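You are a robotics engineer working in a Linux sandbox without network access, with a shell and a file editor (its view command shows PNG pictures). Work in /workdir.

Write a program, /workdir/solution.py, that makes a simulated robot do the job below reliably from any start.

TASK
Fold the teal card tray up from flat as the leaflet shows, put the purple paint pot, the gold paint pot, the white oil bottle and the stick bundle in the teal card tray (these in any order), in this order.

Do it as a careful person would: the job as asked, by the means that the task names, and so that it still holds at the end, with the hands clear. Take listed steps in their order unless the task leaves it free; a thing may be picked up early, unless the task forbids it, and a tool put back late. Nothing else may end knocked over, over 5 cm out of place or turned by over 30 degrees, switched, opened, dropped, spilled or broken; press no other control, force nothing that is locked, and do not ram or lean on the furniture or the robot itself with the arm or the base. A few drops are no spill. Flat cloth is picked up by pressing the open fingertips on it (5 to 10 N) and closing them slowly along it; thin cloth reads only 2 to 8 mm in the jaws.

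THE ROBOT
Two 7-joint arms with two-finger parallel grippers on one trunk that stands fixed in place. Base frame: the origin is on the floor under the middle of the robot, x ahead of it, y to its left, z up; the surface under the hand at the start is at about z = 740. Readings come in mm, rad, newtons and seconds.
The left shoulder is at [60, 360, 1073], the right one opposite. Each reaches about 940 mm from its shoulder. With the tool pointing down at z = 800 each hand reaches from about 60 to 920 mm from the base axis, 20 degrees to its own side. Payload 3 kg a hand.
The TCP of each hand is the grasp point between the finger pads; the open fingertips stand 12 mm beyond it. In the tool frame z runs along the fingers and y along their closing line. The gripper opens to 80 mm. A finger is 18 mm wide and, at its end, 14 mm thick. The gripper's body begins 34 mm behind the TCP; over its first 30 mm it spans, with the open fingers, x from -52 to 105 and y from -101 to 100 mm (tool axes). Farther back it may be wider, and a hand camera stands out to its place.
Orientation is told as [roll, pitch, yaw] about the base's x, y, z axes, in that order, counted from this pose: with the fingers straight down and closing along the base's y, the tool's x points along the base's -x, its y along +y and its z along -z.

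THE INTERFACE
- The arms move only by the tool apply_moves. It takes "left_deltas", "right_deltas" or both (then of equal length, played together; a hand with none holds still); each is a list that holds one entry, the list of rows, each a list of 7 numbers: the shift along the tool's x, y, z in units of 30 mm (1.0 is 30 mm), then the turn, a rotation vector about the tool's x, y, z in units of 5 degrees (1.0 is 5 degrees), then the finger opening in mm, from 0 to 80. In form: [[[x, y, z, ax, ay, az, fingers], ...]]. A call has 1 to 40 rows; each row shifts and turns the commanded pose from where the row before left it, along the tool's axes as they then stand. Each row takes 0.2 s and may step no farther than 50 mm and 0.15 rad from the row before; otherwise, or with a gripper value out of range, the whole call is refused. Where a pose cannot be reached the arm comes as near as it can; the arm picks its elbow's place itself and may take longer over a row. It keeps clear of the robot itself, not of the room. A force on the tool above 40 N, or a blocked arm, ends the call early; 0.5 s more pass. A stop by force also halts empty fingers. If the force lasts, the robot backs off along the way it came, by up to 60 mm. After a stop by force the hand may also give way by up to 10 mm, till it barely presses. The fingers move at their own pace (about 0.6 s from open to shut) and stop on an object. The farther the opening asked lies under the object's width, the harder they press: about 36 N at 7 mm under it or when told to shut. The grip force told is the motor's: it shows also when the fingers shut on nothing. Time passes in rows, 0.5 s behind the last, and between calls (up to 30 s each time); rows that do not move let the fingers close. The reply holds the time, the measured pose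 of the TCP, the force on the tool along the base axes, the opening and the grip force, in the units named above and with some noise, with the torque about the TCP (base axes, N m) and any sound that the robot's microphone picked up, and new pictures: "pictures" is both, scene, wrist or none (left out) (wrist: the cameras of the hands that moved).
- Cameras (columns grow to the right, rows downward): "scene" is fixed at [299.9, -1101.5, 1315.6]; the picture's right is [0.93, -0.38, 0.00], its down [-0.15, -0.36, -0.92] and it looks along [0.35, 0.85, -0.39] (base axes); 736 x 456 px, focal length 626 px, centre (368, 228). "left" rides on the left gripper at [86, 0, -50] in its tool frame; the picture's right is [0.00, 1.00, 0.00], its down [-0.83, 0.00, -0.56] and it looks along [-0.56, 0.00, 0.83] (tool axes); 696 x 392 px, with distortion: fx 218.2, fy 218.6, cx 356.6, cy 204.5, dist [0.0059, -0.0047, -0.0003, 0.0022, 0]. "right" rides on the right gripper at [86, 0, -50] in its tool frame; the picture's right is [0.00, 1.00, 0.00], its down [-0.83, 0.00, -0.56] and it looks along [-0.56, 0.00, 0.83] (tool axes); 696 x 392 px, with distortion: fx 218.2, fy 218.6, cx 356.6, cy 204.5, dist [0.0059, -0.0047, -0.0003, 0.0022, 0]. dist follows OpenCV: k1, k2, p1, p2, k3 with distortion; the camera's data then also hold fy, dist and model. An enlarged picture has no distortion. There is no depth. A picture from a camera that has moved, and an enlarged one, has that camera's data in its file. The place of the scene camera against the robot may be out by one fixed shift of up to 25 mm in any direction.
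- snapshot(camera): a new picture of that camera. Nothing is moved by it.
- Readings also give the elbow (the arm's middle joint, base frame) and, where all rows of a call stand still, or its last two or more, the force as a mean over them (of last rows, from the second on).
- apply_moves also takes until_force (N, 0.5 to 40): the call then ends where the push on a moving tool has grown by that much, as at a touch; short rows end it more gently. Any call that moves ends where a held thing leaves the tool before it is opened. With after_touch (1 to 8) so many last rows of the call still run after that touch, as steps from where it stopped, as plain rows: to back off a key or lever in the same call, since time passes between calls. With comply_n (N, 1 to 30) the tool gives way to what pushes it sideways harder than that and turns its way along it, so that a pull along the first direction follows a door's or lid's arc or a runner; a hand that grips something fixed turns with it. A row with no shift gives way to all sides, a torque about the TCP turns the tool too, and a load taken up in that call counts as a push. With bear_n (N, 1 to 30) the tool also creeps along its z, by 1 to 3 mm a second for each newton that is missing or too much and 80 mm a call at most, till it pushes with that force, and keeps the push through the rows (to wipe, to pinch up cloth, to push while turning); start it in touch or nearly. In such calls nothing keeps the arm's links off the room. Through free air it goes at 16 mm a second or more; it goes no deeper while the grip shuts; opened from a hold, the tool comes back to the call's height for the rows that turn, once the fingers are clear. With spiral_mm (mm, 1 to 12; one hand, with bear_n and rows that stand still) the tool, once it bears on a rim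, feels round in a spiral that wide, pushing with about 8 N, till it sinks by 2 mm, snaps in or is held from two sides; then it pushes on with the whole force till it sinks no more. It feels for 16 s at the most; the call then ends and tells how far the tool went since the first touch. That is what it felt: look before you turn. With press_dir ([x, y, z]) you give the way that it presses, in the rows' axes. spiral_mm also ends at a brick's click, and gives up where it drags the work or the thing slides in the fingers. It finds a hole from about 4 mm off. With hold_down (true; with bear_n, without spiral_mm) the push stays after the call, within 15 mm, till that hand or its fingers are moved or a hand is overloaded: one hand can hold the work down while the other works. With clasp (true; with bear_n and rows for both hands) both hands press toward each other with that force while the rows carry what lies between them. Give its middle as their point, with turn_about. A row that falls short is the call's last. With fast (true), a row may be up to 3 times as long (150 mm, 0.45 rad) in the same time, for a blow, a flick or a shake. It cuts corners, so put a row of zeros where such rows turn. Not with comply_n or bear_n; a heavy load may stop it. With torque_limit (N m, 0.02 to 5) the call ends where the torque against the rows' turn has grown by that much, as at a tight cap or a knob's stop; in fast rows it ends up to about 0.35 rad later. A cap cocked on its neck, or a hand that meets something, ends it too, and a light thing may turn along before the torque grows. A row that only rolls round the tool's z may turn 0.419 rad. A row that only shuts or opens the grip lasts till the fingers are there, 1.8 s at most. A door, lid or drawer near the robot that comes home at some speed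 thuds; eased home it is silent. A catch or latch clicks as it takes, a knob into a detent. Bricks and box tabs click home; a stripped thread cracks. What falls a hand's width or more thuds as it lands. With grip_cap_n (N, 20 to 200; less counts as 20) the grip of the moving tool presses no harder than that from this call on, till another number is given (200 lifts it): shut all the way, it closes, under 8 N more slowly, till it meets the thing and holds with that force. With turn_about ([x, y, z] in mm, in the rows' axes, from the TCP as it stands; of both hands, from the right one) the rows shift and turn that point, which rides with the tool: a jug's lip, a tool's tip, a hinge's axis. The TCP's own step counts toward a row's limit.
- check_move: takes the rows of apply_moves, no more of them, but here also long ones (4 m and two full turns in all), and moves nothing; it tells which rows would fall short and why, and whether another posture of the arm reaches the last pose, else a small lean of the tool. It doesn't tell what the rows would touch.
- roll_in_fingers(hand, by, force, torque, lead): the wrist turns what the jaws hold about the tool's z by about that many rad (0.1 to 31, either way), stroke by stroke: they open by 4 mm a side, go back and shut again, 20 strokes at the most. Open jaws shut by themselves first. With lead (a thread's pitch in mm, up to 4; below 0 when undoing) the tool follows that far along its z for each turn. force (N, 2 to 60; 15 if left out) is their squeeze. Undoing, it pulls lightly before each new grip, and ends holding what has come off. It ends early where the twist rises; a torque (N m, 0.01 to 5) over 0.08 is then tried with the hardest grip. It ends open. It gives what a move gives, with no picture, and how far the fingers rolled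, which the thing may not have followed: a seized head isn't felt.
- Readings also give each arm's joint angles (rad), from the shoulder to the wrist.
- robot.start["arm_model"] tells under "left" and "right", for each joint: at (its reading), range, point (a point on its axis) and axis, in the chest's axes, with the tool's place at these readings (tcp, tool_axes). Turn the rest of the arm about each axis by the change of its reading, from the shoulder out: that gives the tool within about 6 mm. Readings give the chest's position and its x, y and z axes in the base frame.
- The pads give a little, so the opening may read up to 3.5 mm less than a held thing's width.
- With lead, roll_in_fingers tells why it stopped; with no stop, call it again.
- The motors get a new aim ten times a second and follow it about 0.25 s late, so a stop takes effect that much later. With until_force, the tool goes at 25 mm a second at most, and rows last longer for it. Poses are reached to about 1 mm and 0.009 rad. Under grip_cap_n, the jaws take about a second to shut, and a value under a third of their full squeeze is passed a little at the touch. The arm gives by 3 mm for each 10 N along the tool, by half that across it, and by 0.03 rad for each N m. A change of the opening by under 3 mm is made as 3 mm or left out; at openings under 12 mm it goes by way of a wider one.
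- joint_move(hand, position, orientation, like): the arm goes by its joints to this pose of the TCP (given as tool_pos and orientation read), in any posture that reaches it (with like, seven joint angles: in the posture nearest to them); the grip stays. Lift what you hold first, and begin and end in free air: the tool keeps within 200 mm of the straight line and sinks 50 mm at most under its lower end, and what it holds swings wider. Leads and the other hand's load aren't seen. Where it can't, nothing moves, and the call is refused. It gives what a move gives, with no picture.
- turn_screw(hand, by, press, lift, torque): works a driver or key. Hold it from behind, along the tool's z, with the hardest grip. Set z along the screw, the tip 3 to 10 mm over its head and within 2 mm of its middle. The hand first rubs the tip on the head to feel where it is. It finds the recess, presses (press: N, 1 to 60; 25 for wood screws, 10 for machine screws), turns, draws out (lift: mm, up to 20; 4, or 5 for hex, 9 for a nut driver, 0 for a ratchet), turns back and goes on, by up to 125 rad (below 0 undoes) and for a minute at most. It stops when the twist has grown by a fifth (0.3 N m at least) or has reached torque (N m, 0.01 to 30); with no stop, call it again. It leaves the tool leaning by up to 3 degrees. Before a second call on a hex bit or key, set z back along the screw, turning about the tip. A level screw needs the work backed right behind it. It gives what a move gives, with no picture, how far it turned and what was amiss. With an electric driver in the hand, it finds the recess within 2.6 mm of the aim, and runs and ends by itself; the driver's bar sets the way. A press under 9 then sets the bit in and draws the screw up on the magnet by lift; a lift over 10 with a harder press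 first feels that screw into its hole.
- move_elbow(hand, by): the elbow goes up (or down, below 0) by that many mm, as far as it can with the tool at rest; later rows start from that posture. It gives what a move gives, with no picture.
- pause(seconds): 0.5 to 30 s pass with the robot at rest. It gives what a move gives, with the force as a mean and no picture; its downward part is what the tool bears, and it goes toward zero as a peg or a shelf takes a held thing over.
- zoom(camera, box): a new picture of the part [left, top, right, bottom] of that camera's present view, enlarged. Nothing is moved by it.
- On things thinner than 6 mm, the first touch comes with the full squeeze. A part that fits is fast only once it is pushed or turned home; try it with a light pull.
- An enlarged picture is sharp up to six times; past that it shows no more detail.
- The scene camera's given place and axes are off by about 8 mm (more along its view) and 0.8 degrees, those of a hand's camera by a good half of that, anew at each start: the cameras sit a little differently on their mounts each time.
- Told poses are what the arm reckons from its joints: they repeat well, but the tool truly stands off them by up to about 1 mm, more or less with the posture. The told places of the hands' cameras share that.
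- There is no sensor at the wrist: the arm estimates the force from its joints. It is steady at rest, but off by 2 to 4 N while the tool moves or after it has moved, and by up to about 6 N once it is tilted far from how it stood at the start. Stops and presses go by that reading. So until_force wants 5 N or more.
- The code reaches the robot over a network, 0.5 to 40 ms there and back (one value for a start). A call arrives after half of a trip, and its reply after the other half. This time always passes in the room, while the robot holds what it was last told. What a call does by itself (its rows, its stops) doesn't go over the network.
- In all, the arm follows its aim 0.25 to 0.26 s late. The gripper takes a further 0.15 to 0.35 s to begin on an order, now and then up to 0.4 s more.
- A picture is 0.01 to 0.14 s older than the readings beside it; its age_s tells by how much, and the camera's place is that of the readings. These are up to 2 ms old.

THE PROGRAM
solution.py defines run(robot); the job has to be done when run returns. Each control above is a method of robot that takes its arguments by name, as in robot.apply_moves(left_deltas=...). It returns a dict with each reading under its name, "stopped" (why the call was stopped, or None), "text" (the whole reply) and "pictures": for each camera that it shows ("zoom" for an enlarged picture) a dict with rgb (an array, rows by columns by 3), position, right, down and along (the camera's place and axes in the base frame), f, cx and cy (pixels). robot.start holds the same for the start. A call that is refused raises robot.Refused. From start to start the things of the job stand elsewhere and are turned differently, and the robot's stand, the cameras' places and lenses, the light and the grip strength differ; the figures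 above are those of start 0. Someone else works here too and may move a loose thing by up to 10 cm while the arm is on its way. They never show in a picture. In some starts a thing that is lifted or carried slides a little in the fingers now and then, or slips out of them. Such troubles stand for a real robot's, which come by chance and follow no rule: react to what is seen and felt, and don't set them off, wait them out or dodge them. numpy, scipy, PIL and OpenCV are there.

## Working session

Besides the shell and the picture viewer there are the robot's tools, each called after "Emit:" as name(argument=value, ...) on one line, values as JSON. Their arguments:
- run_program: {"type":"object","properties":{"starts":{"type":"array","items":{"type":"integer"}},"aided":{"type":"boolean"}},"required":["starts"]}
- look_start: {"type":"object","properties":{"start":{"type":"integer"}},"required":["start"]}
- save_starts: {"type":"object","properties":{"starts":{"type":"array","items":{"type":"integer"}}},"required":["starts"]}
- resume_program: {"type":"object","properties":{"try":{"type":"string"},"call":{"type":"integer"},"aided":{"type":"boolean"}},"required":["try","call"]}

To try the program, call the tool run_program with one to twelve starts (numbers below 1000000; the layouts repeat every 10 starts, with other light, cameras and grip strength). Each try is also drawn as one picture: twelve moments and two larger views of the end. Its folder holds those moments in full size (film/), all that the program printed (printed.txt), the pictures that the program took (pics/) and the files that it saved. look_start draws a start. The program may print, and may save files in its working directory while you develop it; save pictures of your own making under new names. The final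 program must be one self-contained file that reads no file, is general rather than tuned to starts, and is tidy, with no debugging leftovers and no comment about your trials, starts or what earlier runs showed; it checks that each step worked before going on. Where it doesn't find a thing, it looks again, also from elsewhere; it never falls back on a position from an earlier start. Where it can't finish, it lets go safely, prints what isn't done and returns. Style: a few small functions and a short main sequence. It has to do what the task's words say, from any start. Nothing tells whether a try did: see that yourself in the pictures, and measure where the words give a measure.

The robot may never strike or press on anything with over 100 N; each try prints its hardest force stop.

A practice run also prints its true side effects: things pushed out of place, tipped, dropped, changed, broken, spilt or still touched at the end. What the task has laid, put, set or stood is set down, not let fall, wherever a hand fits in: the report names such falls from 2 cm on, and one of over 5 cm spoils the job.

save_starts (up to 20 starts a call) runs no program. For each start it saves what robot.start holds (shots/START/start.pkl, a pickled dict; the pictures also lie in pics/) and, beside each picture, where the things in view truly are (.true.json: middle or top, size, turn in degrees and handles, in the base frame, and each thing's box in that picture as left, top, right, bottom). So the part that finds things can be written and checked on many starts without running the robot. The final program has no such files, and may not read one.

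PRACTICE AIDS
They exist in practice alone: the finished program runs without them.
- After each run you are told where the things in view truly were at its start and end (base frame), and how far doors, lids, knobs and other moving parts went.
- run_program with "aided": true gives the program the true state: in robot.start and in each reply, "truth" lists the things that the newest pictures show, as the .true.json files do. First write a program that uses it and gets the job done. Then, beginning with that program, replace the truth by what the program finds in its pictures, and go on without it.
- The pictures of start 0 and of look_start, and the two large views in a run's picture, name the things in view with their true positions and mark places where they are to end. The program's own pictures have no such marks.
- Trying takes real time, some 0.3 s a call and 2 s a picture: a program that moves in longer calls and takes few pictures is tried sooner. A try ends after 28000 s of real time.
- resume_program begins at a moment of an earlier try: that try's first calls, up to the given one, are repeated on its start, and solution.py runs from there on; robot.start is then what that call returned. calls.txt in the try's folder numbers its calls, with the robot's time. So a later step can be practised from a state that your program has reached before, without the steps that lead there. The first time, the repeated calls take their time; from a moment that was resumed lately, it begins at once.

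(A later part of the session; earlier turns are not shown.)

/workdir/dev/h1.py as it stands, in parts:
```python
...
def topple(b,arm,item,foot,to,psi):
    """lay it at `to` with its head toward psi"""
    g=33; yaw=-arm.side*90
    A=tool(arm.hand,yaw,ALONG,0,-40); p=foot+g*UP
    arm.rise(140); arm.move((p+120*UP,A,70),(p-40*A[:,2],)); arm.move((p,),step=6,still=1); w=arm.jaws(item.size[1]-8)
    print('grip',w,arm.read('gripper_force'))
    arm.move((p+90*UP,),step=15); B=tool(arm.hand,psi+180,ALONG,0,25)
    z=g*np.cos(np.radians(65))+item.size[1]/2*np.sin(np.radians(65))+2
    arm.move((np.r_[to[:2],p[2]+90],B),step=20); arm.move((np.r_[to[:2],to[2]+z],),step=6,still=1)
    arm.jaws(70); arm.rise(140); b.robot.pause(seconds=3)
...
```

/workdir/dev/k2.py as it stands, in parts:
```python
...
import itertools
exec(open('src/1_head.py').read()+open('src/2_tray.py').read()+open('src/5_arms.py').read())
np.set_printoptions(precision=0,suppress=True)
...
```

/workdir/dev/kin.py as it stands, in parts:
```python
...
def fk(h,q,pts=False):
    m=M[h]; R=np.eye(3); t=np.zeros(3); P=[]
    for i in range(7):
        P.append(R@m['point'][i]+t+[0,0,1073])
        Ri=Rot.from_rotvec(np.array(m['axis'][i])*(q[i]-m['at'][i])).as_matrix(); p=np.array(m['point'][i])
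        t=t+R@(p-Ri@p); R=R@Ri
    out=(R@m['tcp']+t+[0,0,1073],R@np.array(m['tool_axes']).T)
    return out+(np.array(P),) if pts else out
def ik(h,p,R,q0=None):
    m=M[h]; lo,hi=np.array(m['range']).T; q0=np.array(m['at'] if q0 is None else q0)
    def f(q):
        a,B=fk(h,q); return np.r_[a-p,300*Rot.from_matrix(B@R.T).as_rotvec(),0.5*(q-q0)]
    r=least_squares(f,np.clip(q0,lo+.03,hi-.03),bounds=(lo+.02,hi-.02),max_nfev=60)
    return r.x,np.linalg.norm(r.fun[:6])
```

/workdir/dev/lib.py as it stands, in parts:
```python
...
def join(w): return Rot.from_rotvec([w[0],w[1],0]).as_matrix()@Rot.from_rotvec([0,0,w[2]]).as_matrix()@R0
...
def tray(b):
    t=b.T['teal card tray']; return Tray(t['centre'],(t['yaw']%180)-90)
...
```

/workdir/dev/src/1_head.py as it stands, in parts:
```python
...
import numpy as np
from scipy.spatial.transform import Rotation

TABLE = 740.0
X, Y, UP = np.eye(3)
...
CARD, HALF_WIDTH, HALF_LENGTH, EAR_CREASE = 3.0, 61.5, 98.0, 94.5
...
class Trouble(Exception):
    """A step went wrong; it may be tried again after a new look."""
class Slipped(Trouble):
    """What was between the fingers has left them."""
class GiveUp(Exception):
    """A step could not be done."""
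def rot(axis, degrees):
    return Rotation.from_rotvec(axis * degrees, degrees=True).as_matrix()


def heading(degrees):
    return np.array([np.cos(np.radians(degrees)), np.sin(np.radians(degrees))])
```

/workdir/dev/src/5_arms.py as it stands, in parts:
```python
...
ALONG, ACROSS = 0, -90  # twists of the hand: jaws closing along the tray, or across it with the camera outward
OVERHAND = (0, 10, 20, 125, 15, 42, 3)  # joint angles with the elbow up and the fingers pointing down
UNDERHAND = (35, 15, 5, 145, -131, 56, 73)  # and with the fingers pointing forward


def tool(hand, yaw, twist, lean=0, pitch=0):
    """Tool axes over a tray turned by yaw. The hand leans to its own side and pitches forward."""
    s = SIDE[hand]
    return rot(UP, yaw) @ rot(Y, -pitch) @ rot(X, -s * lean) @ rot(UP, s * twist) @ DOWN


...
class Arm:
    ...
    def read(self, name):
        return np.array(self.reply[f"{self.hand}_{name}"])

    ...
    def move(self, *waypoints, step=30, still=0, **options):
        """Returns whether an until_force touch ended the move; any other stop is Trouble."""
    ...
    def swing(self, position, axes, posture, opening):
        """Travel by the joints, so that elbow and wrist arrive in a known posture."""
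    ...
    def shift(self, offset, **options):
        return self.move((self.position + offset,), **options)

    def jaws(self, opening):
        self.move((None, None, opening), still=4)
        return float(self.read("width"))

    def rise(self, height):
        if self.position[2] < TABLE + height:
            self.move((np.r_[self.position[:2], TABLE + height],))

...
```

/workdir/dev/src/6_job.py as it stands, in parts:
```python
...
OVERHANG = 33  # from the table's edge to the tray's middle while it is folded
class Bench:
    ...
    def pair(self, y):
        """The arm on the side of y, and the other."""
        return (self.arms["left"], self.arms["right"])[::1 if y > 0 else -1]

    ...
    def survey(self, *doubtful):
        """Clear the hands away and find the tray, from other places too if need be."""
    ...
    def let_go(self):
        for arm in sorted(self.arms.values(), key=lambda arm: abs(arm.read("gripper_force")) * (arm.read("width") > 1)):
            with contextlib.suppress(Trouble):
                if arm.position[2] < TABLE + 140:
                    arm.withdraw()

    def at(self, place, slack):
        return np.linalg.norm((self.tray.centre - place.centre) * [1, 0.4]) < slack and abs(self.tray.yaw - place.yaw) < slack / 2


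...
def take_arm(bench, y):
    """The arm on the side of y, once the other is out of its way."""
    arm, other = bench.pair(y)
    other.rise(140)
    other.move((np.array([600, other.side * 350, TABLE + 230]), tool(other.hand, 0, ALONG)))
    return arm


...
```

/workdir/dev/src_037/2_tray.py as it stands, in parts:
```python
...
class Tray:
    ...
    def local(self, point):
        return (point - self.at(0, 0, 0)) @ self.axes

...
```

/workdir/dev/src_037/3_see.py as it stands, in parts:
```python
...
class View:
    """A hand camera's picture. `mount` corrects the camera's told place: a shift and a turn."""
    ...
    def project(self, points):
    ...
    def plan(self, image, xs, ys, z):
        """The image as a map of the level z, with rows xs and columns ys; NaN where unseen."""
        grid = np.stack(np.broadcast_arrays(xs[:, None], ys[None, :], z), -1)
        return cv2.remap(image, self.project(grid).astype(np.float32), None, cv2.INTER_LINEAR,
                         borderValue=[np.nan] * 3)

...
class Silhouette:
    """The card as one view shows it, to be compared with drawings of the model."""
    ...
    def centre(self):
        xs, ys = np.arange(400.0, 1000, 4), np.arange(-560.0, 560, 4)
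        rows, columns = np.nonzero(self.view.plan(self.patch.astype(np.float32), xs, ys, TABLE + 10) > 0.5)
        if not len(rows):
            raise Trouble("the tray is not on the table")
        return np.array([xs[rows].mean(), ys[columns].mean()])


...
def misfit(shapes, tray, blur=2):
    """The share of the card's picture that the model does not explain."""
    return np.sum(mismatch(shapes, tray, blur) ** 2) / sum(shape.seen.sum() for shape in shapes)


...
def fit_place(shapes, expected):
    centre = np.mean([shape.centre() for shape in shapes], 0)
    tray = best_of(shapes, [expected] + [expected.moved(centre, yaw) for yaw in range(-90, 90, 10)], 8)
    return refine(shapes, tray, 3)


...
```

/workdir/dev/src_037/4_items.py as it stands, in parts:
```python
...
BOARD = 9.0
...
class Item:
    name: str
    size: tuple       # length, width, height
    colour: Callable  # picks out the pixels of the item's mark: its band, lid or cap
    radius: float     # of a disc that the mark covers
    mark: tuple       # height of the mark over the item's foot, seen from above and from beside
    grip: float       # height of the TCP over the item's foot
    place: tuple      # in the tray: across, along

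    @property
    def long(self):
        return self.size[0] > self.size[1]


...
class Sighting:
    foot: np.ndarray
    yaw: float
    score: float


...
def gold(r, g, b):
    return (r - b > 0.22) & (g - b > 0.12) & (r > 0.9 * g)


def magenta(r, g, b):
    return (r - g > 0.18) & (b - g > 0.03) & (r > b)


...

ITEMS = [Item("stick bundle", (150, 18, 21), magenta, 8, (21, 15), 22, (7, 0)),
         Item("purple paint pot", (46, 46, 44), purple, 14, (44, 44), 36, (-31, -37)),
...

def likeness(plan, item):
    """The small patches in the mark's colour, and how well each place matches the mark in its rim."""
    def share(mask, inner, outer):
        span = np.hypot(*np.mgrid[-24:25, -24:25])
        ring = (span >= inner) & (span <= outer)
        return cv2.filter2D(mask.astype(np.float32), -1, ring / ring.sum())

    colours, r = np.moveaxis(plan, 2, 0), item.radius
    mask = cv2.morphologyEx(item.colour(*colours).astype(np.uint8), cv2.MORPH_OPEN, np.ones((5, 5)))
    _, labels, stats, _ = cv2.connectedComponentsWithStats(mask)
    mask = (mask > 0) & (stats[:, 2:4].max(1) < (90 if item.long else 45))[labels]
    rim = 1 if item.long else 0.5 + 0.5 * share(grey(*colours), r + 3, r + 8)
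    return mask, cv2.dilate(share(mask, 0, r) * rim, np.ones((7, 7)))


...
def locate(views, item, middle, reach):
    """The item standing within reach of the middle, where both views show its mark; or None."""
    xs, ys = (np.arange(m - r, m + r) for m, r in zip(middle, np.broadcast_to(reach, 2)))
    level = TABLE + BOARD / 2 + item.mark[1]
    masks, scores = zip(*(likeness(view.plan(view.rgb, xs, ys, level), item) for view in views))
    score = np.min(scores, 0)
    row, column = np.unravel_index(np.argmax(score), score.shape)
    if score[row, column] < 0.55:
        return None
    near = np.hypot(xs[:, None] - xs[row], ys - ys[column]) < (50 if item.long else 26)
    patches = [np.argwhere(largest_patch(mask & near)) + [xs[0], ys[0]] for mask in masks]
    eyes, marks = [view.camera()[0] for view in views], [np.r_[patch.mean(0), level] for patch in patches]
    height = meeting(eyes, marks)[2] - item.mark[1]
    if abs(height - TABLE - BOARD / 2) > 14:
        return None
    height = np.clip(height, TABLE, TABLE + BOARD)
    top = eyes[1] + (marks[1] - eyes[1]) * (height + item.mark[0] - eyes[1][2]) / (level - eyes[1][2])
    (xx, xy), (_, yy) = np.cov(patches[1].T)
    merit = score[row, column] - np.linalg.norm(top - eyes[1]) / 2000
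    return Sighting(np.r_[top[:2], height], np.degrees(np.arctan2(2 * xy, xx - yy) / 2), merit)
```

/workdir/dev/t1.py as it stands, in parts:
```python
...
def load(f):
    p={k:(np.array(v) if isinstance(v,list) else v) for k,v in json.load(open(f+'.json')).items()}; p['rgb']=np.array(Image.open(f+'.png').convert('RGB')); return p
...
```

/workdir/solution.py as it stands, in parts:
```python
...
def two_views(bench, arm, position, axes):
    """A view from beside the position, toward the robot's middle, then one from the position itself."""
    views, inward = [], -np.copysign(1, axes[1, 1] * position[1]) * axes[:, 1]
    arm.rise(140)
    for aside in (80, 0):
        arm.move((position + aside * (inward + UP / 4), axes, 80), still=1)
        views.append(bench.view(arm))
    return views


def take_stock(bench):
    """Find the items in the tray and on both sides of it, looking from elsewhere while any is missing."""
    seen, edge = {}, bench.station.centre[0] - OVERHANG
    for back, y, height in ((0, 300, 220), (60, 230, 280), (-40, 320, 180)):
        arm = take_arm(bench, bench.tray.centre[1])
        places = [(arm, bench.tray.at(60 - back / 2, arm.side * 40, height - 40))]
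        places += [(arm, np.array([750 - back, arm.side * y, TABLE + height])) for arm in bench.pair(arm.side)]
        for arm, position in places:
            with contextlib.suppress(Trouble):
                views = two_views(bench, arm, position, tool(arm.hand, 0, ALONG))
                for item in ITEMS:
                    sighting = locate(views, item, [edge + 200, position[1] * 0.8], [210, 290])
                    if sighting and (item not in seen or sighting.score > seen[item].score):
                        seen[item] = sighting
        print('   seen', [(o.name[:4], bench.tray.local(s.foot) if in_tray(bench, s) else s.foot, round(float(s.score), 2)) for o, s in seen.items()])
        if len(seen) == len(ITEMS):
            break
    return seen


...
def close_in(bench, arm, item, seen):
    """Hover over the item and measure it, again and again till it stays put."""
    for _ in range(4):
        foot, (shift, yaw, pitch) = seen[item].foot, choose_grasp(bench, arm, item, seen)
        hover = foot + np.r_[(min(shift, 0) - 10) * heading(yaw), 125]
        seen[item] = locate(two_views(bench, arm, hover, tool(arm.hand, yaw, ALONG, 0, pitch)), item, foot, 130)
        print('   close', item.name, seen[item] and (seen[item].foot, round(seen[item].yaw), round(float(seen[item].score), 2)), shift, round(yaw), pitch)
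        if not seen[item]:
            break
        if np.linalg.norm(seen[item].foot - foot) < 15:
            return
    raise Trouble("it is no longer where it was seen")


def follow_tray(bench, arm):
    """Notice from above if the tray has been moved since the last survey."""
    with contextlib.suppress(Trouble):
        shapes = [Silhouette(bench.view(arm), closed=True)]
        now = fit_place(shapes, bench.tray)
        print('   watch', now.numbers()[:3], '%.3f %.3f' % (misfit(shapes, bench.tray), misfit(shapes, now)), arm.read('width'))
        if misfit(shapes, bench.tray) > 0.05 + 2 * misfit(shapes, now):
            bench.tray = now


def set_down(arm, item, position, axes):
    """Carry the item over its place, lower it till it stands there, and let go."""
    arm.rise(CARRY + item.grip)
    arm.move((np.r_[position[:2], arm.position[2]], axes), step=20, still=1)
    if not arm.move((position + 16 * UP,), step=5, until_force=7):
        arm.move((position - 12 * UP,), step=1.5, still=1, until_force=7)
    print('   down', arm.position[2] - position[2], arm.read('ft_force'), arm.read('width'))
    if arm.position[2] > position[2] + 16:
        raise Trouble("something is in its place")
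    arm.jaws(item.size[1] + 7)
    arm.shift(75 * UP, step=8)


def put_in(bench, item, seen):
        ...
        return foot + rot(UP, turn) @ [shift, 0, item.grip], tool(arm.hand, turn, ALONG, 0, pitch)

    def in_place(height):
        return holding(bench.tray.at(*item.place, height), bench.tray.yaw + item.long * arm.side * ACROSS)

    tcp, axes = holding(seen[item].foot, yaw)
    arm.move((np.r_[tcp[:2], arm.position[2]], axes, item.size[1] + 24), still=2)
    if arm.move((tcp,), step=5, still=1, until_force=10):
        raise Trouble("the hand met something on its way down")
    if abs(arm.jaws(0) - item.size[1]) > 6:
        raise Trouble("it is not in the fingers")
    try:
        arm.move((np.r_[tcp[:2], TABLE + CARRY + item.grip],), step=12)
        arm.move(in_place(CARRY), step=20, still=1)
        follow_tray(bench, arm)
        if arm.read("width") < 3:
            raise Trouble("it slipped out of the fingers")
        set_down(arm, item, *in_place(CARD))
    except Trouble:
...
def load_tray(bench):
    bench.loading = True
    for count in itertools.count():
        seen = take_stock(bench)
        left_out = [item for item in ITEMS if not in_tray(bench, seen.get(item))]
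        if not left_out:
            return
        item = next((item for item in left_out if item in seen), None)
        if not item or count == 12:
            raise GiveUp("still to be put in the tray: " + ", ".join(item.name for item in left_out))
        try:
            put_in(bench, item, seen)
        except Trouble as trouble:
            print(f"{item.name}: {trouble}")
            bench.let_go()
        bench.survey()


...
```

```bash
cd /workdir; dev/pr | cut -c1-300; python3 - <<'EOF'
import pickle,numpy as np,glob
from PIL import Image
R=pickle.load(open(glob.glob('runs/047*/lying.pkl')[0],'rb'))
ims=[R[i]['pics'][j]['rgb'] for i,j in ((1,0),(1,1),(2,1),(7,1))]
W=np.vstack([np.hstack(ims[i:i+2]) for i in (0,2)])
Image.fromarray(W).save('pics/a.png')
EOF
```

```text
grip 29.2 39.6
lies {'name': 'white oil bottle', 'centre': [692.0, -228.0, 756.0], 'size': [32.0, 32.0, 64.0], 'yaw': -67.0, 'tilt': 90, 'foot_top_z': [737.0, 774.0]}
grip 45.4 41.9
lies {'name': 'purple paint pot', 'centre': [633.0, 177.0, 763.0], 'size': [46.0, 46.0, 44.0], 'yaw': -117.0, 'tilt': 88, 'foot_top_z': [730.0, 796.0]}
grip 45.4 42.0
Traceback (most recent call last):
  File "solution.py", line 1068, in run
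    topple(b,arm,ITEMS[2],np.([811,288,749.]),np.([740,300,749.]),100); record(b,arm,ITEMS[2],R)
    ~~~~~~^^^^^^^^^^^^^^^^^^^^^^^^^^^^^^^^^^^^^^^^^^^^^^^^^^^^^^^^^^^^^^^^^^^^^^
  File "solution.py", line 1051, in topple
    arm.move((np.r_[to[:2],p[2]+90],B),step=20); arm.move((np.r_[to[:2],to[2]+z],),step=6,still=1)
    ~~~~~~~~^^^^^^^^^^^^^^^^^^^^^^^^^^^^^^^^^^^
  File "solution.py", line 496, in move
    raise (Slipped if "left the tool" in why else Trouble)(f"the {self.hand} hand stopped: {why}")
<run_path>.Trouble: the left hand stopped: stopped in row 9 (left hand): the arm was blocked (forearm on something outside); the commanded pose is now the measured oneTraceback (most recent call last):
  File "<stdin>", line 4, in <module>
IndexError: list index out of range
```

View /workdir/pics/a.png

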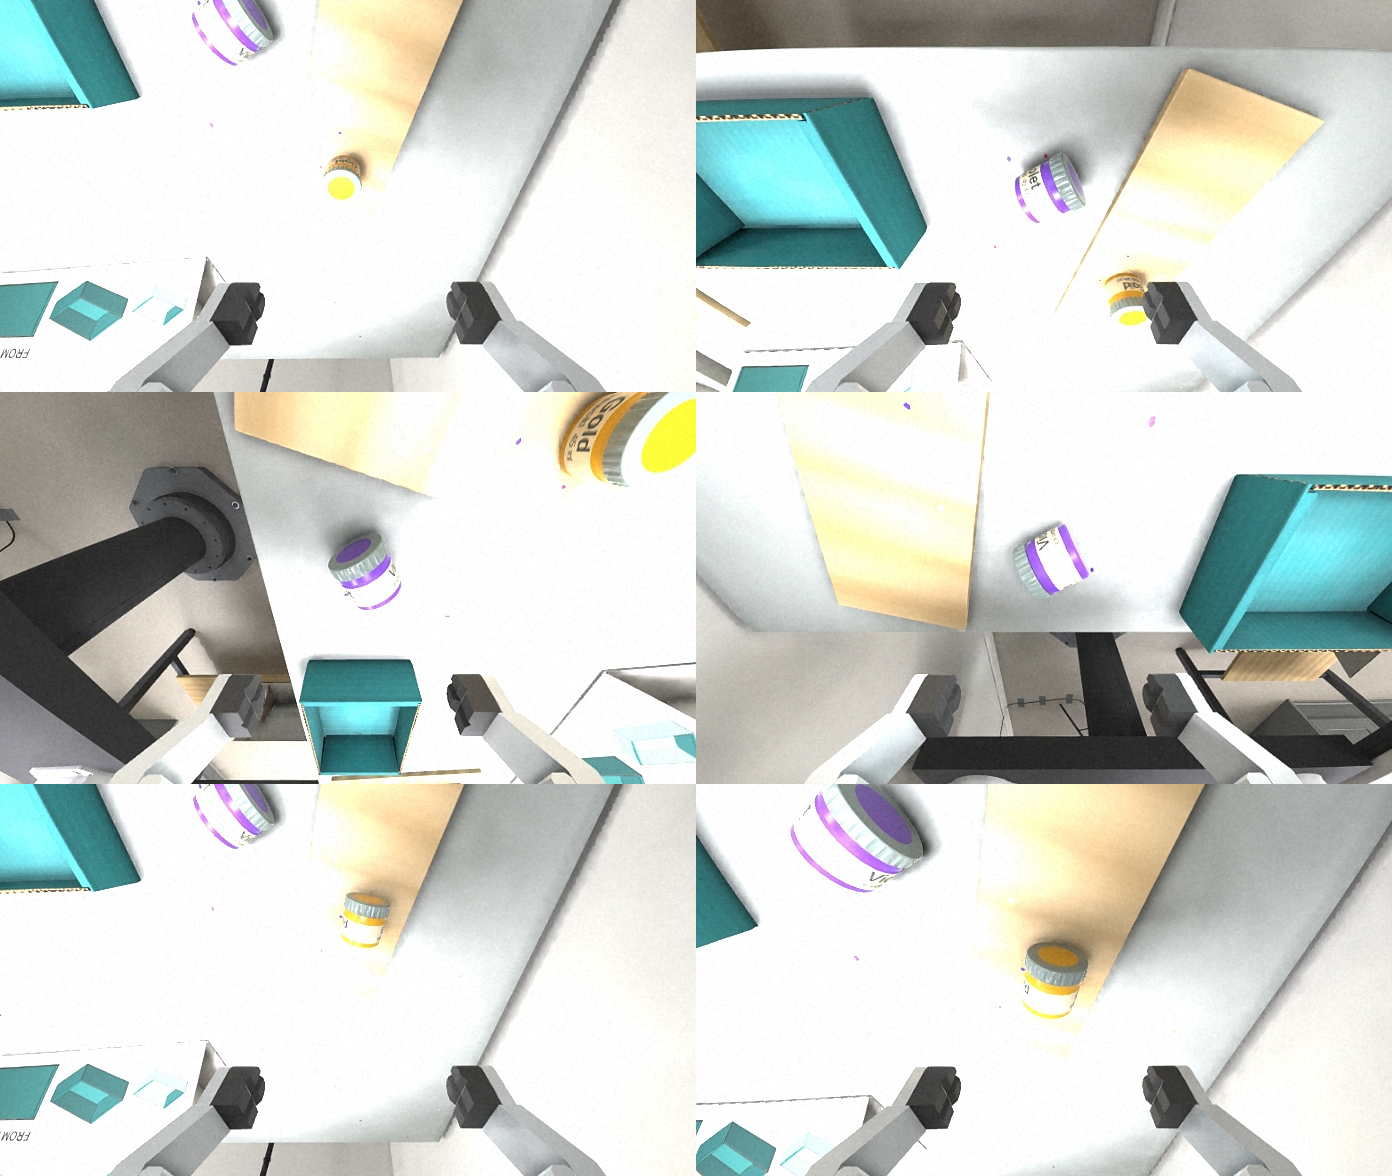

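```bash
cd /workdir; python3 - <<'EOF'
import pickle,numpy as np,glob
from PIL import Image
R=pickle.load(open(glob.glob('runs/047*/lying.pkl')[0],'rb'))
ims=[np.array(Image.fromarray(R[i]['pics'][j]['rgb'][0:240,200:520]).resize((480,360),Image.LANCZOS)) for i,j in ((1,0),(1,1),(2,1))]
Image.fromarray(np.hstack(ims)).save('pics/a.png')
EOF
```

```text
(no output)
```

View /workdir/pics/a.png

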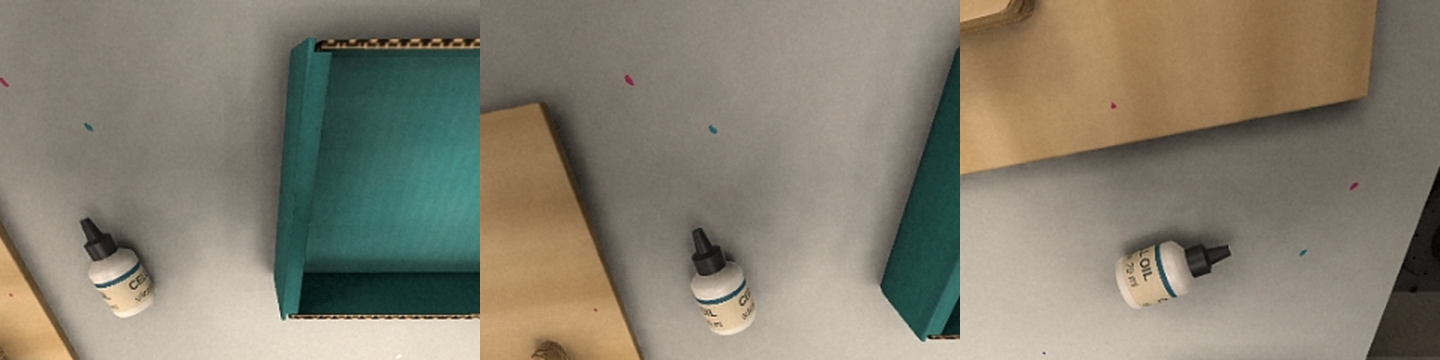

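```bash
cd /workdir/dev; cat > l1.py <<'EOF'
import pickle,glob,sys
exec(''.join(open(f).read() for f in sorted(glob.glob('src/*.py'))))
np.set_printoptions(precision=2,suppress=True,linewidth=200)
from PIL import Image
R=pickle.load(open(glob.glob('../runs/047*/lying.pkl')[0],'rb'))+pickle.load(open(glob.glob('../runs/046*/lying.pkl')[0],'rb'))
def unwrap(r,psi,rad,H):
    v=View(r['pics'][1],r['mount']); c=np.array(r['true']['centre']); u=np.r_[heading(psi),0]; w=np.cross(UP,u)
    hs=np.arange(-6,70,.25); th=np.radians(np.arange(-80,81,1.))
    P=c+(hs[:,None,None]-H/2)*u+rad*(np.sin(th)[:,None]*w+np.cos(th)[:,None]*UP)
    im=cv2.remap(v.rgb,v.project(P).astype(np.float32),None,cv2.INTER_LINEAR)
    im=np.uint8(np.clip(im*200,0,255)); im[24::40,:8]=(255,0,0); return im,hs
out=[]
for i,psi,rad,H in ((1,203,16,64),(2,203,16,64),(1,203,8,64),(2,203,8,64),(4,153,22,44),(5,153,22,44),(11,100,22,44),(15,151,22,44)):
    out.append(unwrap(R[i],psi,rad,H)[0])
Image.fromarray(np.hstack(out)).save('../pics/a.png')
EOF
python3 l1.py
```

```text
(no output)
```

View /workdir/pics/a.png

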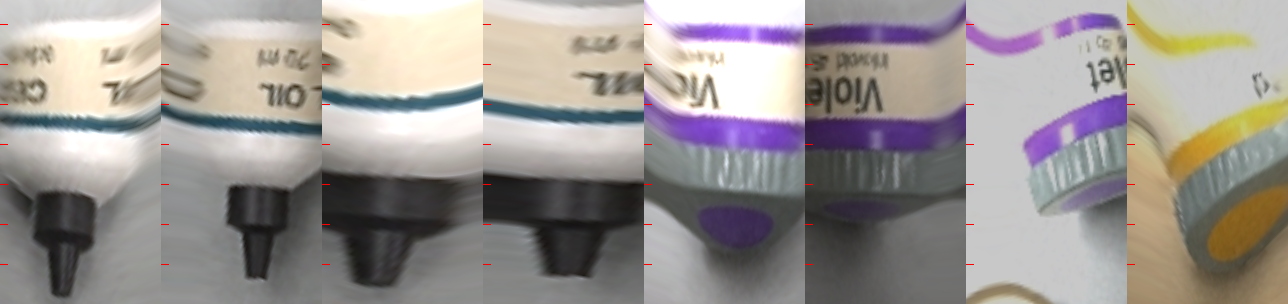

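```bash
cd /workdir/dev; python3 - <<'EOF'
def sub(f,a,b):
    s=open('src/'+f).read(); assert s.count(a)==1,(f,a,s.count(a)); open('src/'+f,'w').write(s.replace(a,b))
sub('4_items.py','''    place: tuple      # in the tray: across, along
''','''    place: tuple      # in the tray: across, along
    rings: tuple = ()  # height, radius and colour of the bands that show when it lies on its side
''')
sub('4_items.py','''    foot: np.ndarray
    yaw: float
    score: float
''','''    foot: np.ndarray  # of a fallen item: on the table under the place to grip it
    yaw: float        # of a fallen item: toward its lid or cap
    score: float
    fallen: bool = False
''')
sub('4_items.py','''def magenta(''','''def deep_gold(r, g, b):
    return gold(r, g, b) & (r - b > 0.66 * r)


def teal(r, g, b):
    return np.minimum(g, b) - r > 0.08


def magenta(''')
s=open('src/4_items.py').read()
a=s.index('ITEMS = ['); b=s.index('def likeness')
s=s[:a]+'''def pot_rings(colour):
    return (30, 22, colour), (2.5, 22, colour), (26, 22, colour), (38, 23, grey)


ITEMS = [Item("stick bundle", (150, 18, 21), magenta, 8, (21, 15), 22, (7, 0)),
         Item("purple paint pot", (46, 46, 44), purple, 14, (44, 44), 28, (-31, -37), pot_rings(purple)),
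         Item("gold paint pot", (46, 46, 44), gold, 14, (44, 44), 28, (-31, 37), pot_rings(deep_gold)),
         Item("white oil bottle", (32, 32, 64), black, 6, (48, 47), 33, (38, 0),
              ((44, 8, black), (24.5, 16, teal), (33, 13, grey), (57, 3, black)))]
WAIST = 20  # from a fallen item's bottom to where it is gripped


'''+s[b:]
s=s.rstrip('\n')+'''


def locate_fallen(views, item, middle, reach):
    """The item lying on its side within reach of the middle, where both views show its rings; or None."""
    def rate(poses):
        """Rows of x, y, z, yaw; ring by ring, those that fail are left out."""
        scores = np.ones(len(poses))
        for (height, radius, colour), view in itertools.product(item.rings, views):
            u = np.c_[heading(poses[:, 3]).T, np.zeros(len(poses))]
            centres = poses[:, :3] + item.size[1] / 2 * UP + (height - WAIST) * u
            arcs = [centres + radius * (cos * UP + sin * np.cross(UP, u)) for cos, sin in map(heading, range(-70, 71, 20))]
            columns, rows = np.moveaxis(view.project(np.array(arcs)), -1, 0)
            share = map_coordinates(masks[view, colour], [rows, columns], order=1).mean(0)
            poses, scores = poses[share > 0.15], (scores * share)[share > 0.15]
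        return poses, scores ** (1 / len(item.rings) / len(views))

    masks = {(view, colour): cv2.GaussianBlur(colour(*np.moveaxis(view.rgb, 2, 0)).astype(np.float32), None, 0.8)
             for view in views for _, _, colour in item.rings}
    xs, ys = (np.arange(m - r, m + r, 2.5) for m, r in zip(middle, np.broadcast_to(reach, 2)))
    height, radius, colour = item.rings[0]
    shown = [view.plan(masks[view, colour], xs, ys, TABLE + BOARD / 2 + item.size[1] / 2 + radius) for view in views]
    cells = np.argwhere(np.min(shown, 0) > 0.3)
    poses = np.array([[*([xs[row], ys[column]] - (height - WAIST) * heading(yaw)), TABLE + BOARD / 2, yaw]
                      for row, column in cells[::1 + len(cells) // 3000] for yaw in range(0, 360, 15)]).reshape(-1, 4)
    for spread in (3, 2, 1, 0.5):
        poses, scores = rate(poses)
        if not len(poses):
            return None
        best = poses[np.argsort(-scores)[:30]]
        poses = np.repeat(best, 100, 0) + np.random.default_rng(0).normal(0, spread, (100 * len(best), 4)) * [1, 1, 1, 3]
        poses[:, 2] = np.clip(poses[:, 2], TABLE, TABLE + BOARD)
    return Sighting(best[0, :3], best[0, 3], scores.max(), True) if scores.max() > 0.0 else None
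'''
open('src/4_items.py','w').write(s)
sub('1_head.py','from scipy.spatial','from scipy.ndimage import map_coordinates\nfrom scipy.spatial')
EOF
cat > l2.py <<'EOF'
import pickle,glob,sys,time
exec(''.join(open(f).read() for f in sorted(glob.glob('src/*.py'))))
np.set_printoptions(precision=1,suppress=True,linewidth=200)
R=pickle.load(open(glob.glob('../runs/047*/lying.pkl')[0],'rb'))+pickle.load(open(glob.glob('../runs/046*/lying.pkl')[0],'rb'))
for r in R:
    V=[View(p,r['mount']) for p in r['pics']]; o=[]
    for it in ITEMS[1:]:
        t=time.time(); s=locate_fallen(V,it,[750,V[1].picture['position'][1]*.8],[210,290]); t=time.time()-t
        c=s and s.foot+np.r_[(it.size[2]/2-WAIST)*heading(s.yaw),it.size[1]/2]
        o.append('%s %s %.1fs'%(it.name[:4],s and '%s %.0f %.2f'%(c,s.yaw,s.score),t))
    print(r['item'][:4],r['true']['centre'],r['true']['tilt'],'|',' | '.join(o))
EOF
python3 l2.py
cat > k3.py <<'EOF'
import glob
exec(''.join(open(f).read() for f in sorted(glob.glob('src/*.py'))))
from kin import *
np.set_printoptions(precision=0,suppress=True,linewidth=200)
for h,y in (('left',100),('left',230),('right',-100),('right',-230)):
  for tw in (0,-180):
    q=np.radians(OVERHAND)
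    for t in np.linspace(0,tw,7): q,e=ik(h,np.array([580,y,890.]),tool(h,0,t),q)
    for p in np.linspace(0,80,9): q,e=ik(h,np.array([580,y,890.]),tool(h,0,tw,0,p),q)
    for z in np.linspace(890,762,5): q,e=ik(h,np.array([580,y,z]),tool(h,0,tw,0,80),q)
    print(h,y,tw,np.degrees(q),'%.1f'%e,fk(h,q,True)[2][[3,5]].ravel())
EOF
python3 k3.py; cat ../runs/03[367]*/printed.txt | grep "  seen\|  close" | grep -o "('[a-z]*', array([^)]*), [0-9.]*)" | awk '{print substr($1,3,4), $NF}' | tr -d ')' | sort | awk '{if(c[$1]++<5) printf "%s %s; ", $1,$2}'
```

```text
whit [692.0, -228.0, 756.0] 90 | purp None 0.0s | gold None 0.0s | whit [ 691.3 -227.8  756. ] 199 0.87 0.1s
whit [692.0, -228.0, 756.0] 90 | purp None 0.0s | gold None 0.0s | whit [ 691.3 -227.   756. ] 200 0.83 0.1s
whit [692.0, -228.0, 756.0] 90 | purp None 0.0s | gold None 0.0s | whit [ 691.6 -228.3  756. ] 197 0.83 0.1s
purp [633.0, 177.0, 763.0] 88 | purp [647.4 173.6 763. ] 334 0.78 0.0s | gold [807.5 288.2 766.5] 242 0.38 0.0s | whit None 0.0s
purp [633.0, 177.0, 763.0] 88 | purp [634.2 176.  763. ] 147 0.95 0.0s | gold None 0.0s | whit None 0.0s
purp [633.0, 177.0, 763.0] 88 | purp [634.  176.5 763.2] 154 0.87 0.1s | gold None 0.0s | whit None 0.1s
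whit [666.0, -372.0, 781.0] 0 | purp None 0.0s | gold None 0.0s | whit None 0.1s
whit [666.0, -372.0, 781.0] 0 | purp None 0.0s | gold None 0.0s | whit None 0.0s
whit [666.0, -372.0, 781.0] 0 | purp None 0.0s | gold None 0.0s | whit None 0.0s
whit [666.0, -372.0, 781.0] 0 | purp None 0.0s | gold None 0.0s | whit None 0.0s
purp [647.0, 197.0, 763.0] 88 | purp [647.2 196.5 763. ] 121 0.75 0.0s | gold None 0.0s | whit None 0.0s
purp [647.0, 197.0, 763.0] 88 | purp [641.4 195.  763.3] 115 0.90 0.0s | gold None 0.0s | whit None 0.0s
purp [647.0, 197.0, 763.0] 88 | purp [646.1 197.8 763.1] 119 0.83 0.0s | gold None 0.0s | whit None 0.0s
purp [647.0, 197.0, 763.0] 88 | purp [646.4 197.4 763.3] 118 0.95 0.1s | gold None 0.0s | whit None 0.0s
gold [739.0, 309.0, 772.0] 88 | purp [647.2 196.6 763. ] 121 0.74 0.0s | gold None 0.0s | whit None 0.0s
gold [739.0, 309.0, 772.0] 88 | purp [646.1 196.3 763. ] 120 0.88 0.0s | gold None 0.0s | whit None 0.0s
gold [739.0, 309.0, 772.0] 88 | purp [642.9 231.1 763. ] 169 0.61 0.0s | gold None 0.0s | whit None 0.0s
left 100 0 [ -31.   73.   60.  132. -163.   90.  118.] 74.7 [ 366.  461. 1126.  403.  137.  906.]
left 100 -180 [  12.   46.   22.  130. -151.   82.  -17.] 0.0 [ 327.  273. 1239.  391.  126.  881.]
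left 230 0 [ -49.   65.   61.  140. -163.   80.  118.] 102.2 [ 312.  543. 1172.  414.  250.  931.]
left 230 -180 [   8.   40.   11.  140. -163.   81.   -7.] 0.0 [ 320.  309. 1264.  391.  241.  884.]
right -100 0 [ -31.   73.   60.  132. -163.   90.  118.] 74.6 [ 366. -461. 1126.  402. -137.  906.]
right -100 -180 [  12.   46.   22.  130. -151.   82.  -17.] 0.0 [ 327. -273. 1239.  391. -126.  881.]
right -230 0 [ -49.   65.   61.  140. -163.   80.  118.] 102.1 [ 312. -543. 1172.  414. -250.  931.]
right -230 -180 [   8.   40.   11.  140. -163.   81.   -7.] 0.0 [ 320. -309. 1264.  391. -241.  884.]
gold 0.78; gold 0.78; gold 0.79; gold 0.81; gold 0.82; purp 0.78; purp 0.78; purp 0.8; purp 0.8; purp 0.8; stic 0.85; stic 0.85; stic 0.85; stic 0.85; stic 0.85; whit 0.45; whit 0.62; whit 0.62; whit 0.63; whit 0.63; 
```

```bash
cd /workdir/dev; python3 - <<'EOF'
def sub(f,a,b):
    s=open('src/'+f).read(); assert s.count(a)==1,(f,a,s.count(a)); open('src/'+f,'w').write(s.replace(a,b))
sub('4_items.py','''def pot_rings(colour):
    return (30, 22, colour), (2.5, 22, colour), (26, 22, colour), (38, 23, grey)
''','''def pot_rings(band, foot):
    return (30, 22, band), (26, 22, band), (2.5, 22, foot), (38, 23, grey)
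''')
sub('4_items.py','pot_rings(purple)','pot_rings(purple, purple)')
sub('4_items.py','pot_rings(deep_gold)','pot_rings(deep_gold, gold)')
sub('4_items.py','scores.max() > 0.0','scores.max() > 0.6')
sub('4_items.py','if score[row, column] < 0.55:','if score[row, column] < 0.63:')
sub('5_arms.py','''UNDERHAND = (35, 15, 5, 145, -131, 56, 73)  # and with the fingers pointing forward
''','''UNDERHAND = (35, 15, 5, 145, -131, 56, 73)  # with the fingers pointing forward and the camera outward
LEVEL = (10, 20, 15, 140, -157, 60)  # and forward with level jaws, but for the last joint
''')
EOF
cat > src/7_load.py <<'EOF'
# ---------------------------------------------------------------- loading

def two_views(bench, arm, position, axes):
    """A view from beside the position, toward the robot's middle, then one from the position itself."""
    views, inward = [], -np.copysign(1, axes[1, 1] * position[1]) * axes[:, 1]
    arm.rise(140)
    for aside in (80, 0):
        arm.move((position + aside * (inward + UP / 4), axes, 80), still=1)
        views.append(bench.view(arm))
    return views


def take_stock(bench):
    """Find the items in the tray and on both sides of it, looking from elsewhere while any is missing."""
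    seen, looks, arms = {}, [], bench.pair(bench.tray.centre[1])
    for back, y, height in ((0, 300, 220), (60, 230, 280), (-40, 320, 180), (150, 330, 240)):
        places = [(arms[0], bench.tray.at(60 - back / 2, arms[0].side * 40, height - 40))]
        places += [(arm, np.array([750 - back, arm.side * y, TABLE + height])) for arm in arms]
        for arm, position in places:
            with contextlib.suppress(Trouble):
                views = two_views(bench, take_arm(bench, arm.side), position, tool(arm.hand, 0, ALONG))
                looks.append((views, [bench.station.centre[0] - OVERHANG + 200, position[1] * 0.8]))
        for item, find in itertools.product(ITEMS, (locate, locate_fallen)):
            if item not in seen and (item.rings or find is locate):
                sightings = filter(None, (find(views, item, middle, [210, 290]) for views, middle in looks[-3:]))
                if best := max(sightings, key=lambda sighting: sighting.score, default=None):
                    seen[item] = best
        if len(seen) == len(ITEMS):
            break
    return seen


def in_tray(bench, sighting):
    return sighting is not None and np.all(abs(bench.tray.local(sighting.foot)[:2]) < [55, 85])


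def obstacles(bench, item, seen):
    """(top, radius) of the other items and of points round the tray's rim."""
    rim = [(a * 61, along) for a in (-1, 1) for along in range(-96, 97, 16)]
    rim += [(across, s * 95) for s in (-1, 1) for across in range(-48, 49, 16)]
    others = [(seen[other].foot + other.size[2] * UP, other.size[1] / 2) for other in seen if other != item]
    return others + [(bench.tray.at(*point, 57), 4) for point in rim]


def choose_grasp(bench, arm, item, seen):
    """The plainest grasp (offset from the item's foot, yaw, pitch) within reach and clear of everything else."""
    sighting, tops = seen[item], obstacles(bench, item, seen)

    def room(grasp):
        offset, yaw, pitch = grasp
        (cos, sin), tcp = heading(yaw), sighting.foot + rot(UP, yaw) @ offset
        reach = 800 + 3.5 * pitch * cos - np.hypot(*(tcp[:2] - [60, arm.side * 360]))
        gaps = [reach, 535 - abs(tcp[1]) - max(101 * abs(cos) + 35 * abs(sin), -105 * arm.side * sin, 70)]
        for top, radius in tops:
            x, y, z = (top - tcp) @ rot(UP, yaw)
            low, high, half = (-105, 52, 101) if z > 30 - 1.8 * pitch else (-9, 9, item.size[1] / 2 + 34)
            gaps.append(np.hypot(max(low - x, x - high, 0), max(abs(y) - half, 0)) - radius)
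        return min(*gaps, 8)

    height = item.size[1] / 2 + 6 if sighting.fallen else item.grip
    offsets = [np.array([shift, 0, height]) for shift in ((0, -25, 25, -45, 45) if item.long else (0,))]
    if item.long or sighting.fallen:
        yaws = (sighting.yaw + 90) % 180 - 90 + arm.side * np.array([0, -180])
    else:
        yaws = arm.side * np.array([0, -30, 30, -60, 60, -90, 90])
    return max(((offset, yaw, pitch) for pitch in (0, 6, 12) for offset in offsets for yaw in yaws), key=room)


def close_in(bench, arm, item, seen):
    """Hover over the item and measure it, again and again till it stays put."""
    find = locate_fallen if seen[item].fallen else locate
    for _ in range(4):
        foot, (offset, yaw, pitch) = seen[item].foot, choose_grasp(bench, arm, item, seen)
        hover = foot + np.r_[(min(offset[0], 0) - 10) * heading(yaw), 125]
        seen[item] = find(two_views(bench, arm, hover, tool(arm.hand, yaw, ALONG, 0, pitch)), item, foot, 130)
        if not seen[item]:
            break
        if np.linalg.norm(seen[item].foot - foot) < 15:
            return
    raise Trouble("it is no longer where it was seen")


def holds(arm, item):
    return abs(arm.read("width") - item.size[1]) < 5 and abs(arm.read("gripper_force")) > 10


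def pick_up(arm, item, tcp, axes, lift):
    arm.move((np.r_[tcp[:2], arm.position[2]], axes, item.size[1] + 24), still=2)
    if arm.move((tcp,), step=5, still=1, until_force=10) and arm.position[2] > tcp[2] + 5:
        raise Trouble("the hand met something on its way down")
    arm.jaws(item.size[1] - 8)
    if not holds(arm, item):
        raise Trouble("it is not in the fingers")
    arm.shift(lift * UP, step=12)


def set_down(arm, item, tcp, axes):
    """Carry the item over its place, lower it till it stands there, and let go."""
    arm.move((np.r_[tcp[:2], arm.position[2]], axes), step=20, still=1)
    if not holds(arm, item):
        raise Slipped("it is no longer in the fingers")
    if not arm.move((tcp + 16 * UP,), step=5, until_force=7):
        arm.move((tcp - 12 * UP,), step=1.5, still=1, until_force=7)
    if arm.position[2] > tcp[2] + 16:
        raise Trouble("something is in its place")
    arm.jaws(item.size[1] + 7)
    arm.shift(75 * UP, step=8)


def follow_tray(bench, arm):
    """Notice from above if the tray has been moved since the last survey."""
    with contextlib.suppress(Trouble):
        shapes = [Silhouette(bench.view(arm), closed=True)]
        now = fit_place(shapes, bench.tray)
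        if misfit(shapes, bench.tray) > 0.05 + 2 * misfit(shapes, now):
            bench.tray = now


def put_in(bench, arm, item, seen):
    """Pick the item up and stand it in the tray; if its place is not free, put it back."""
    offset, yaw, pitch = choose_grasp(bench, arm, item, seen)
    clear = max(top[2] for top, _ in obstacles(bench, item, seen)) + 11

    def holding(foot, turn):
        return foot + rot(UP, turn) @ offset, tool(arm.hand, turn, ALONG, 0, pitch)

    def in_place(height):
        return holding(bench.tray.at(*item.place, height), bench.tray.yaw + item.long * arm.side * ACROSS)

    pick_up(arm, item, *holding(seen[item].foot, yaw), clear - seen[item].foot[2])
    try:
        arm.move(in_place(clear - TABLE), step=20, still=1)
        follow_tray(bench, arm)
        set_down(arm, item, *in_place(CARD))
    except Trouble:
        if holds(arm, item):
            arm.rise(clear - TABLE + item.grip)
            set_down(arm, item, *holding(seen[item].foot, yaw))
        raise


def stand_up(bench, arm, item, seen):
    """Turn a fallen item upright and stand it by the table's edge, where the level hand has room."""
    fallen, (offset, yaw, pitch) = seen[item], choose_grasp(bench, arm, item, seen)
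    axes, turn = tool(arm.hand, yaw, ALONG, 0, pitch), bench.station.axes @ rot(Y, -80) @ rot(UP, -fallen.yaw)
    spot = bench.station.at(-4, arm.side * 160, WAIST + 3)
    pick_up(arm, item, fallen.foot + offset, axes, 60)
    arm.rise(230)
    camera_up = (turn @ axes)[2, 0] > 0
    arm.swing(spot + 210 * UP, turn @ axes, (*LEVEL, -10 if camera_up else -190), None)
    try:
        set_down(arm, item, spot, turn @ axes)
    finally:
        arm.rise(250)


def load_tray(bench):
    """An item counts once the hand has set it down in the tray and it is seen there."""
    bench.loading, settled = True, set()
    for count in itertools.count():
        seen = take_stock(bench)
        settled -= {item for item in seen if not in_tray(bench, seen[item])}
        left_out = [item for item in ITEMS if item not in settled or item not in seen]
        if not left_out:
            return
        item = next((item for item in left_out if item in seen), None)
        if not item or count == 14:
            raise GiveUp("still to be put in the tray: " + ", ".join(item.name for item in left_out))
        if in_tray(bench, seen[item]):
            settled.add(item)  # it fell in, and gets this one try to be set right
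        try:
            arm = take_arm(bench, seen[item].foot[1])
            close_in(bench, arm, item, seen)
            if seen[item].fallen:
                stand_up(bench, arm, item, seen)
            else:
                put_in(bench, arm, item, seen)
                settled.add(item)
        except Trouble as trouble:
            print(f"{item.name}: {trouble}")
            bench.let_go()
        bench.survey()


EOF
python3 l2.py | cut -c1-150 | tail -8
cat > k3.py <<'EOF'
import glob
exec(''.join(open(f).read() for f in sorted(glob.glob('src/*.py'))))
from kin import *
np.set_printoptions(precision=0,suppress=True,linewidth=200)
for h,y in (('left',90),('left',230)):
  for tw,q7 in ((0,-190),(-180,-10)):
    q=np.radians([*LEVEL,q7])
    for z in (973,763): q,e=ik(h,np.array([580,y,z]),tool(h,0,tw,0,80),q); print(h,y,tw,np.degrees(q),'%.1f'%e,fk(h,q,True)[2][[3,5]].ravel())
EOF
python3 k3.py
```

```text
whit [666.0, -372.0, 781.0] 0 | purp None 0.0s | gold None 0.0s | whit None 0.0s
purp [647.0, 197.0, 763.0] 88 | purp [647.2 196.5 763. ] 121 0.75 0.0s | gold None 0.0s | whit None 0.0s
purp [647.0, 197.0, 763.0] 88 | purp [641.4 195.  763.3] 115 0.90 0.1s | gold None 0.0s | whit None 0.0s
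purp [647.0, 197.0, 763.0] 88 | purp [646.1 197.8 763.1] 119 0.83 0.1s | gold None 0.0s | whit None 0.0s
purp [647.0, 197.0, 763.0] 88 | purp [646.4 197.4 763.3] 118 0.95 0.1s | gold None 0.0s | whit None 0.0s
gold [739.0, 309.0, 772.0] 88 | purp [647.2 196.6 763. ] 121 0.74 0.0s | gold None 0.0s | whit None 0.0s
gold [739.0, 309.0, 772.0] 88 | purp [646.1 196.3 763. ] 120 0.88 0.0s | gold [704.5 309.9 764. ] 332 0.70 0.0s | whit None 0.0s
gold [739.0, 309.0, 772.0] 88 | purp [642.9 231.1 763. ] 169 0.61 0.0s | gold None 0.0s | whit None 0.0s
left 90 0 [  15.   10.   20.  139. -136.   57. -204.] 0.0 [ 179.  298. 1371.  390.  126. 1088.]
left 90 0 [  40.   43.   -1.  127. -140.   72. -186.] 0.0 [ 273.  186. 1249.  391.   99.  885.]
left 90 -180 [  15.   10.   20.  139. -136.   57.  -24.] 0.0 [ 178.  298. 1371.  390.  126. 1088.]
left 90 -180 [  39.   43.   -1.  128. -140.   72.   -6.] 0.0 [ 275.  188. 1249.  391.   99.  885.]
left 230 0 [   7.    1.   12.  149. -156.   52. -192.] 0.0 [ 144.  333. 1387.  391.  248. 1094.]
left 230 0 [  52.   44.  -24.  138. -150.   70. -166.] 0.0 [ 256.  167. 1249.  391.  209.  883.]
left 230 -180 [   7.    1.   12.  149. -156.   52.  -12.] 0.0 [ 144.  333. 1387.  391.  248. 1094.]
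left 230 -180 [  18.   39.    3.  140. -160.   79.   -2.] 0.0 [ 308.  275. 1267.  391.  233.  886.]
```

```bash
cd /workdir/dev; cat > l3.py <<'EOF'
import pickle,glob,sys,time
exec(''.join(open(f).read() for f in sorted(glob.glob('src/*.py'))))
np.set_printoptions(precision=2,suppress=True,linewidth=200)
R=pickle.load(open(glob.glob('../runs/046*/lying.pkl')[0],'rb'))
r=R[9]
for p in r['pics']:
    v=View(p,r['mount']); c=np.array(r['true']['centre']); u=np.r_[heading(171),0]; w=np.cross(UP,u)
    for h in (2.5,14,26,30,38):
        P=np.array([c+(h-22)*u+22*(cs*UP+sn*w) for cs,sn in map(heading,(-50,-10,30,70))]); px=np.int32(np.round(v.project(P)))
        print(h,' '.join(str(v.rgb[y,x]) for x,y in px))
EOF
python3 l3.py
```

```text
2.5 [1.   0.99 0.93] [1.  1.  0.9] [1.   1.   0.92] [1.   1.   0.96]
14 [0.98 1.   0.87] [0.99 1.   1.  ] [1. 1. 1.] [0.98 0.98 0.89]
26 [0.91 0.75 0.38] [1.   1.   0.88] [1.   1.   0.89] [1.   0.99 0.89]
30 [0.98 0.87 0.58] [0.99 0.82 0.24] [1.   0.92 0.37] [1.   0.85 0.23]
38 [0.65 0.7  0.69] [0.64 0.7  0.68] [0.76 0.83 0.82] [0.7  0.75 0.71]
2.5 [1.   0.99 0.82] [1.   1.   0.79] [1.   1.   0.81] [1.   1.   0.85]
14 [1.   0.95 0.84] [0.99 1.   0.99] [1. 1. 1.] [1.   1.   0.99]
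26 [0.83 0.68 0.41] [0.95 0.82 0.35] [1.   1.   0.76] [1.   1.   0.83]
30 [0.82 0.66 0.39] [1.   0.77 0.23] [1.  1.  0.5] [1.   0.98 0.51]
38 [0.53 0.56 0.55] [0.54 0.59 0.58] [0.71 0.77 0.76] [0.77 0.84 0.8 ]
```

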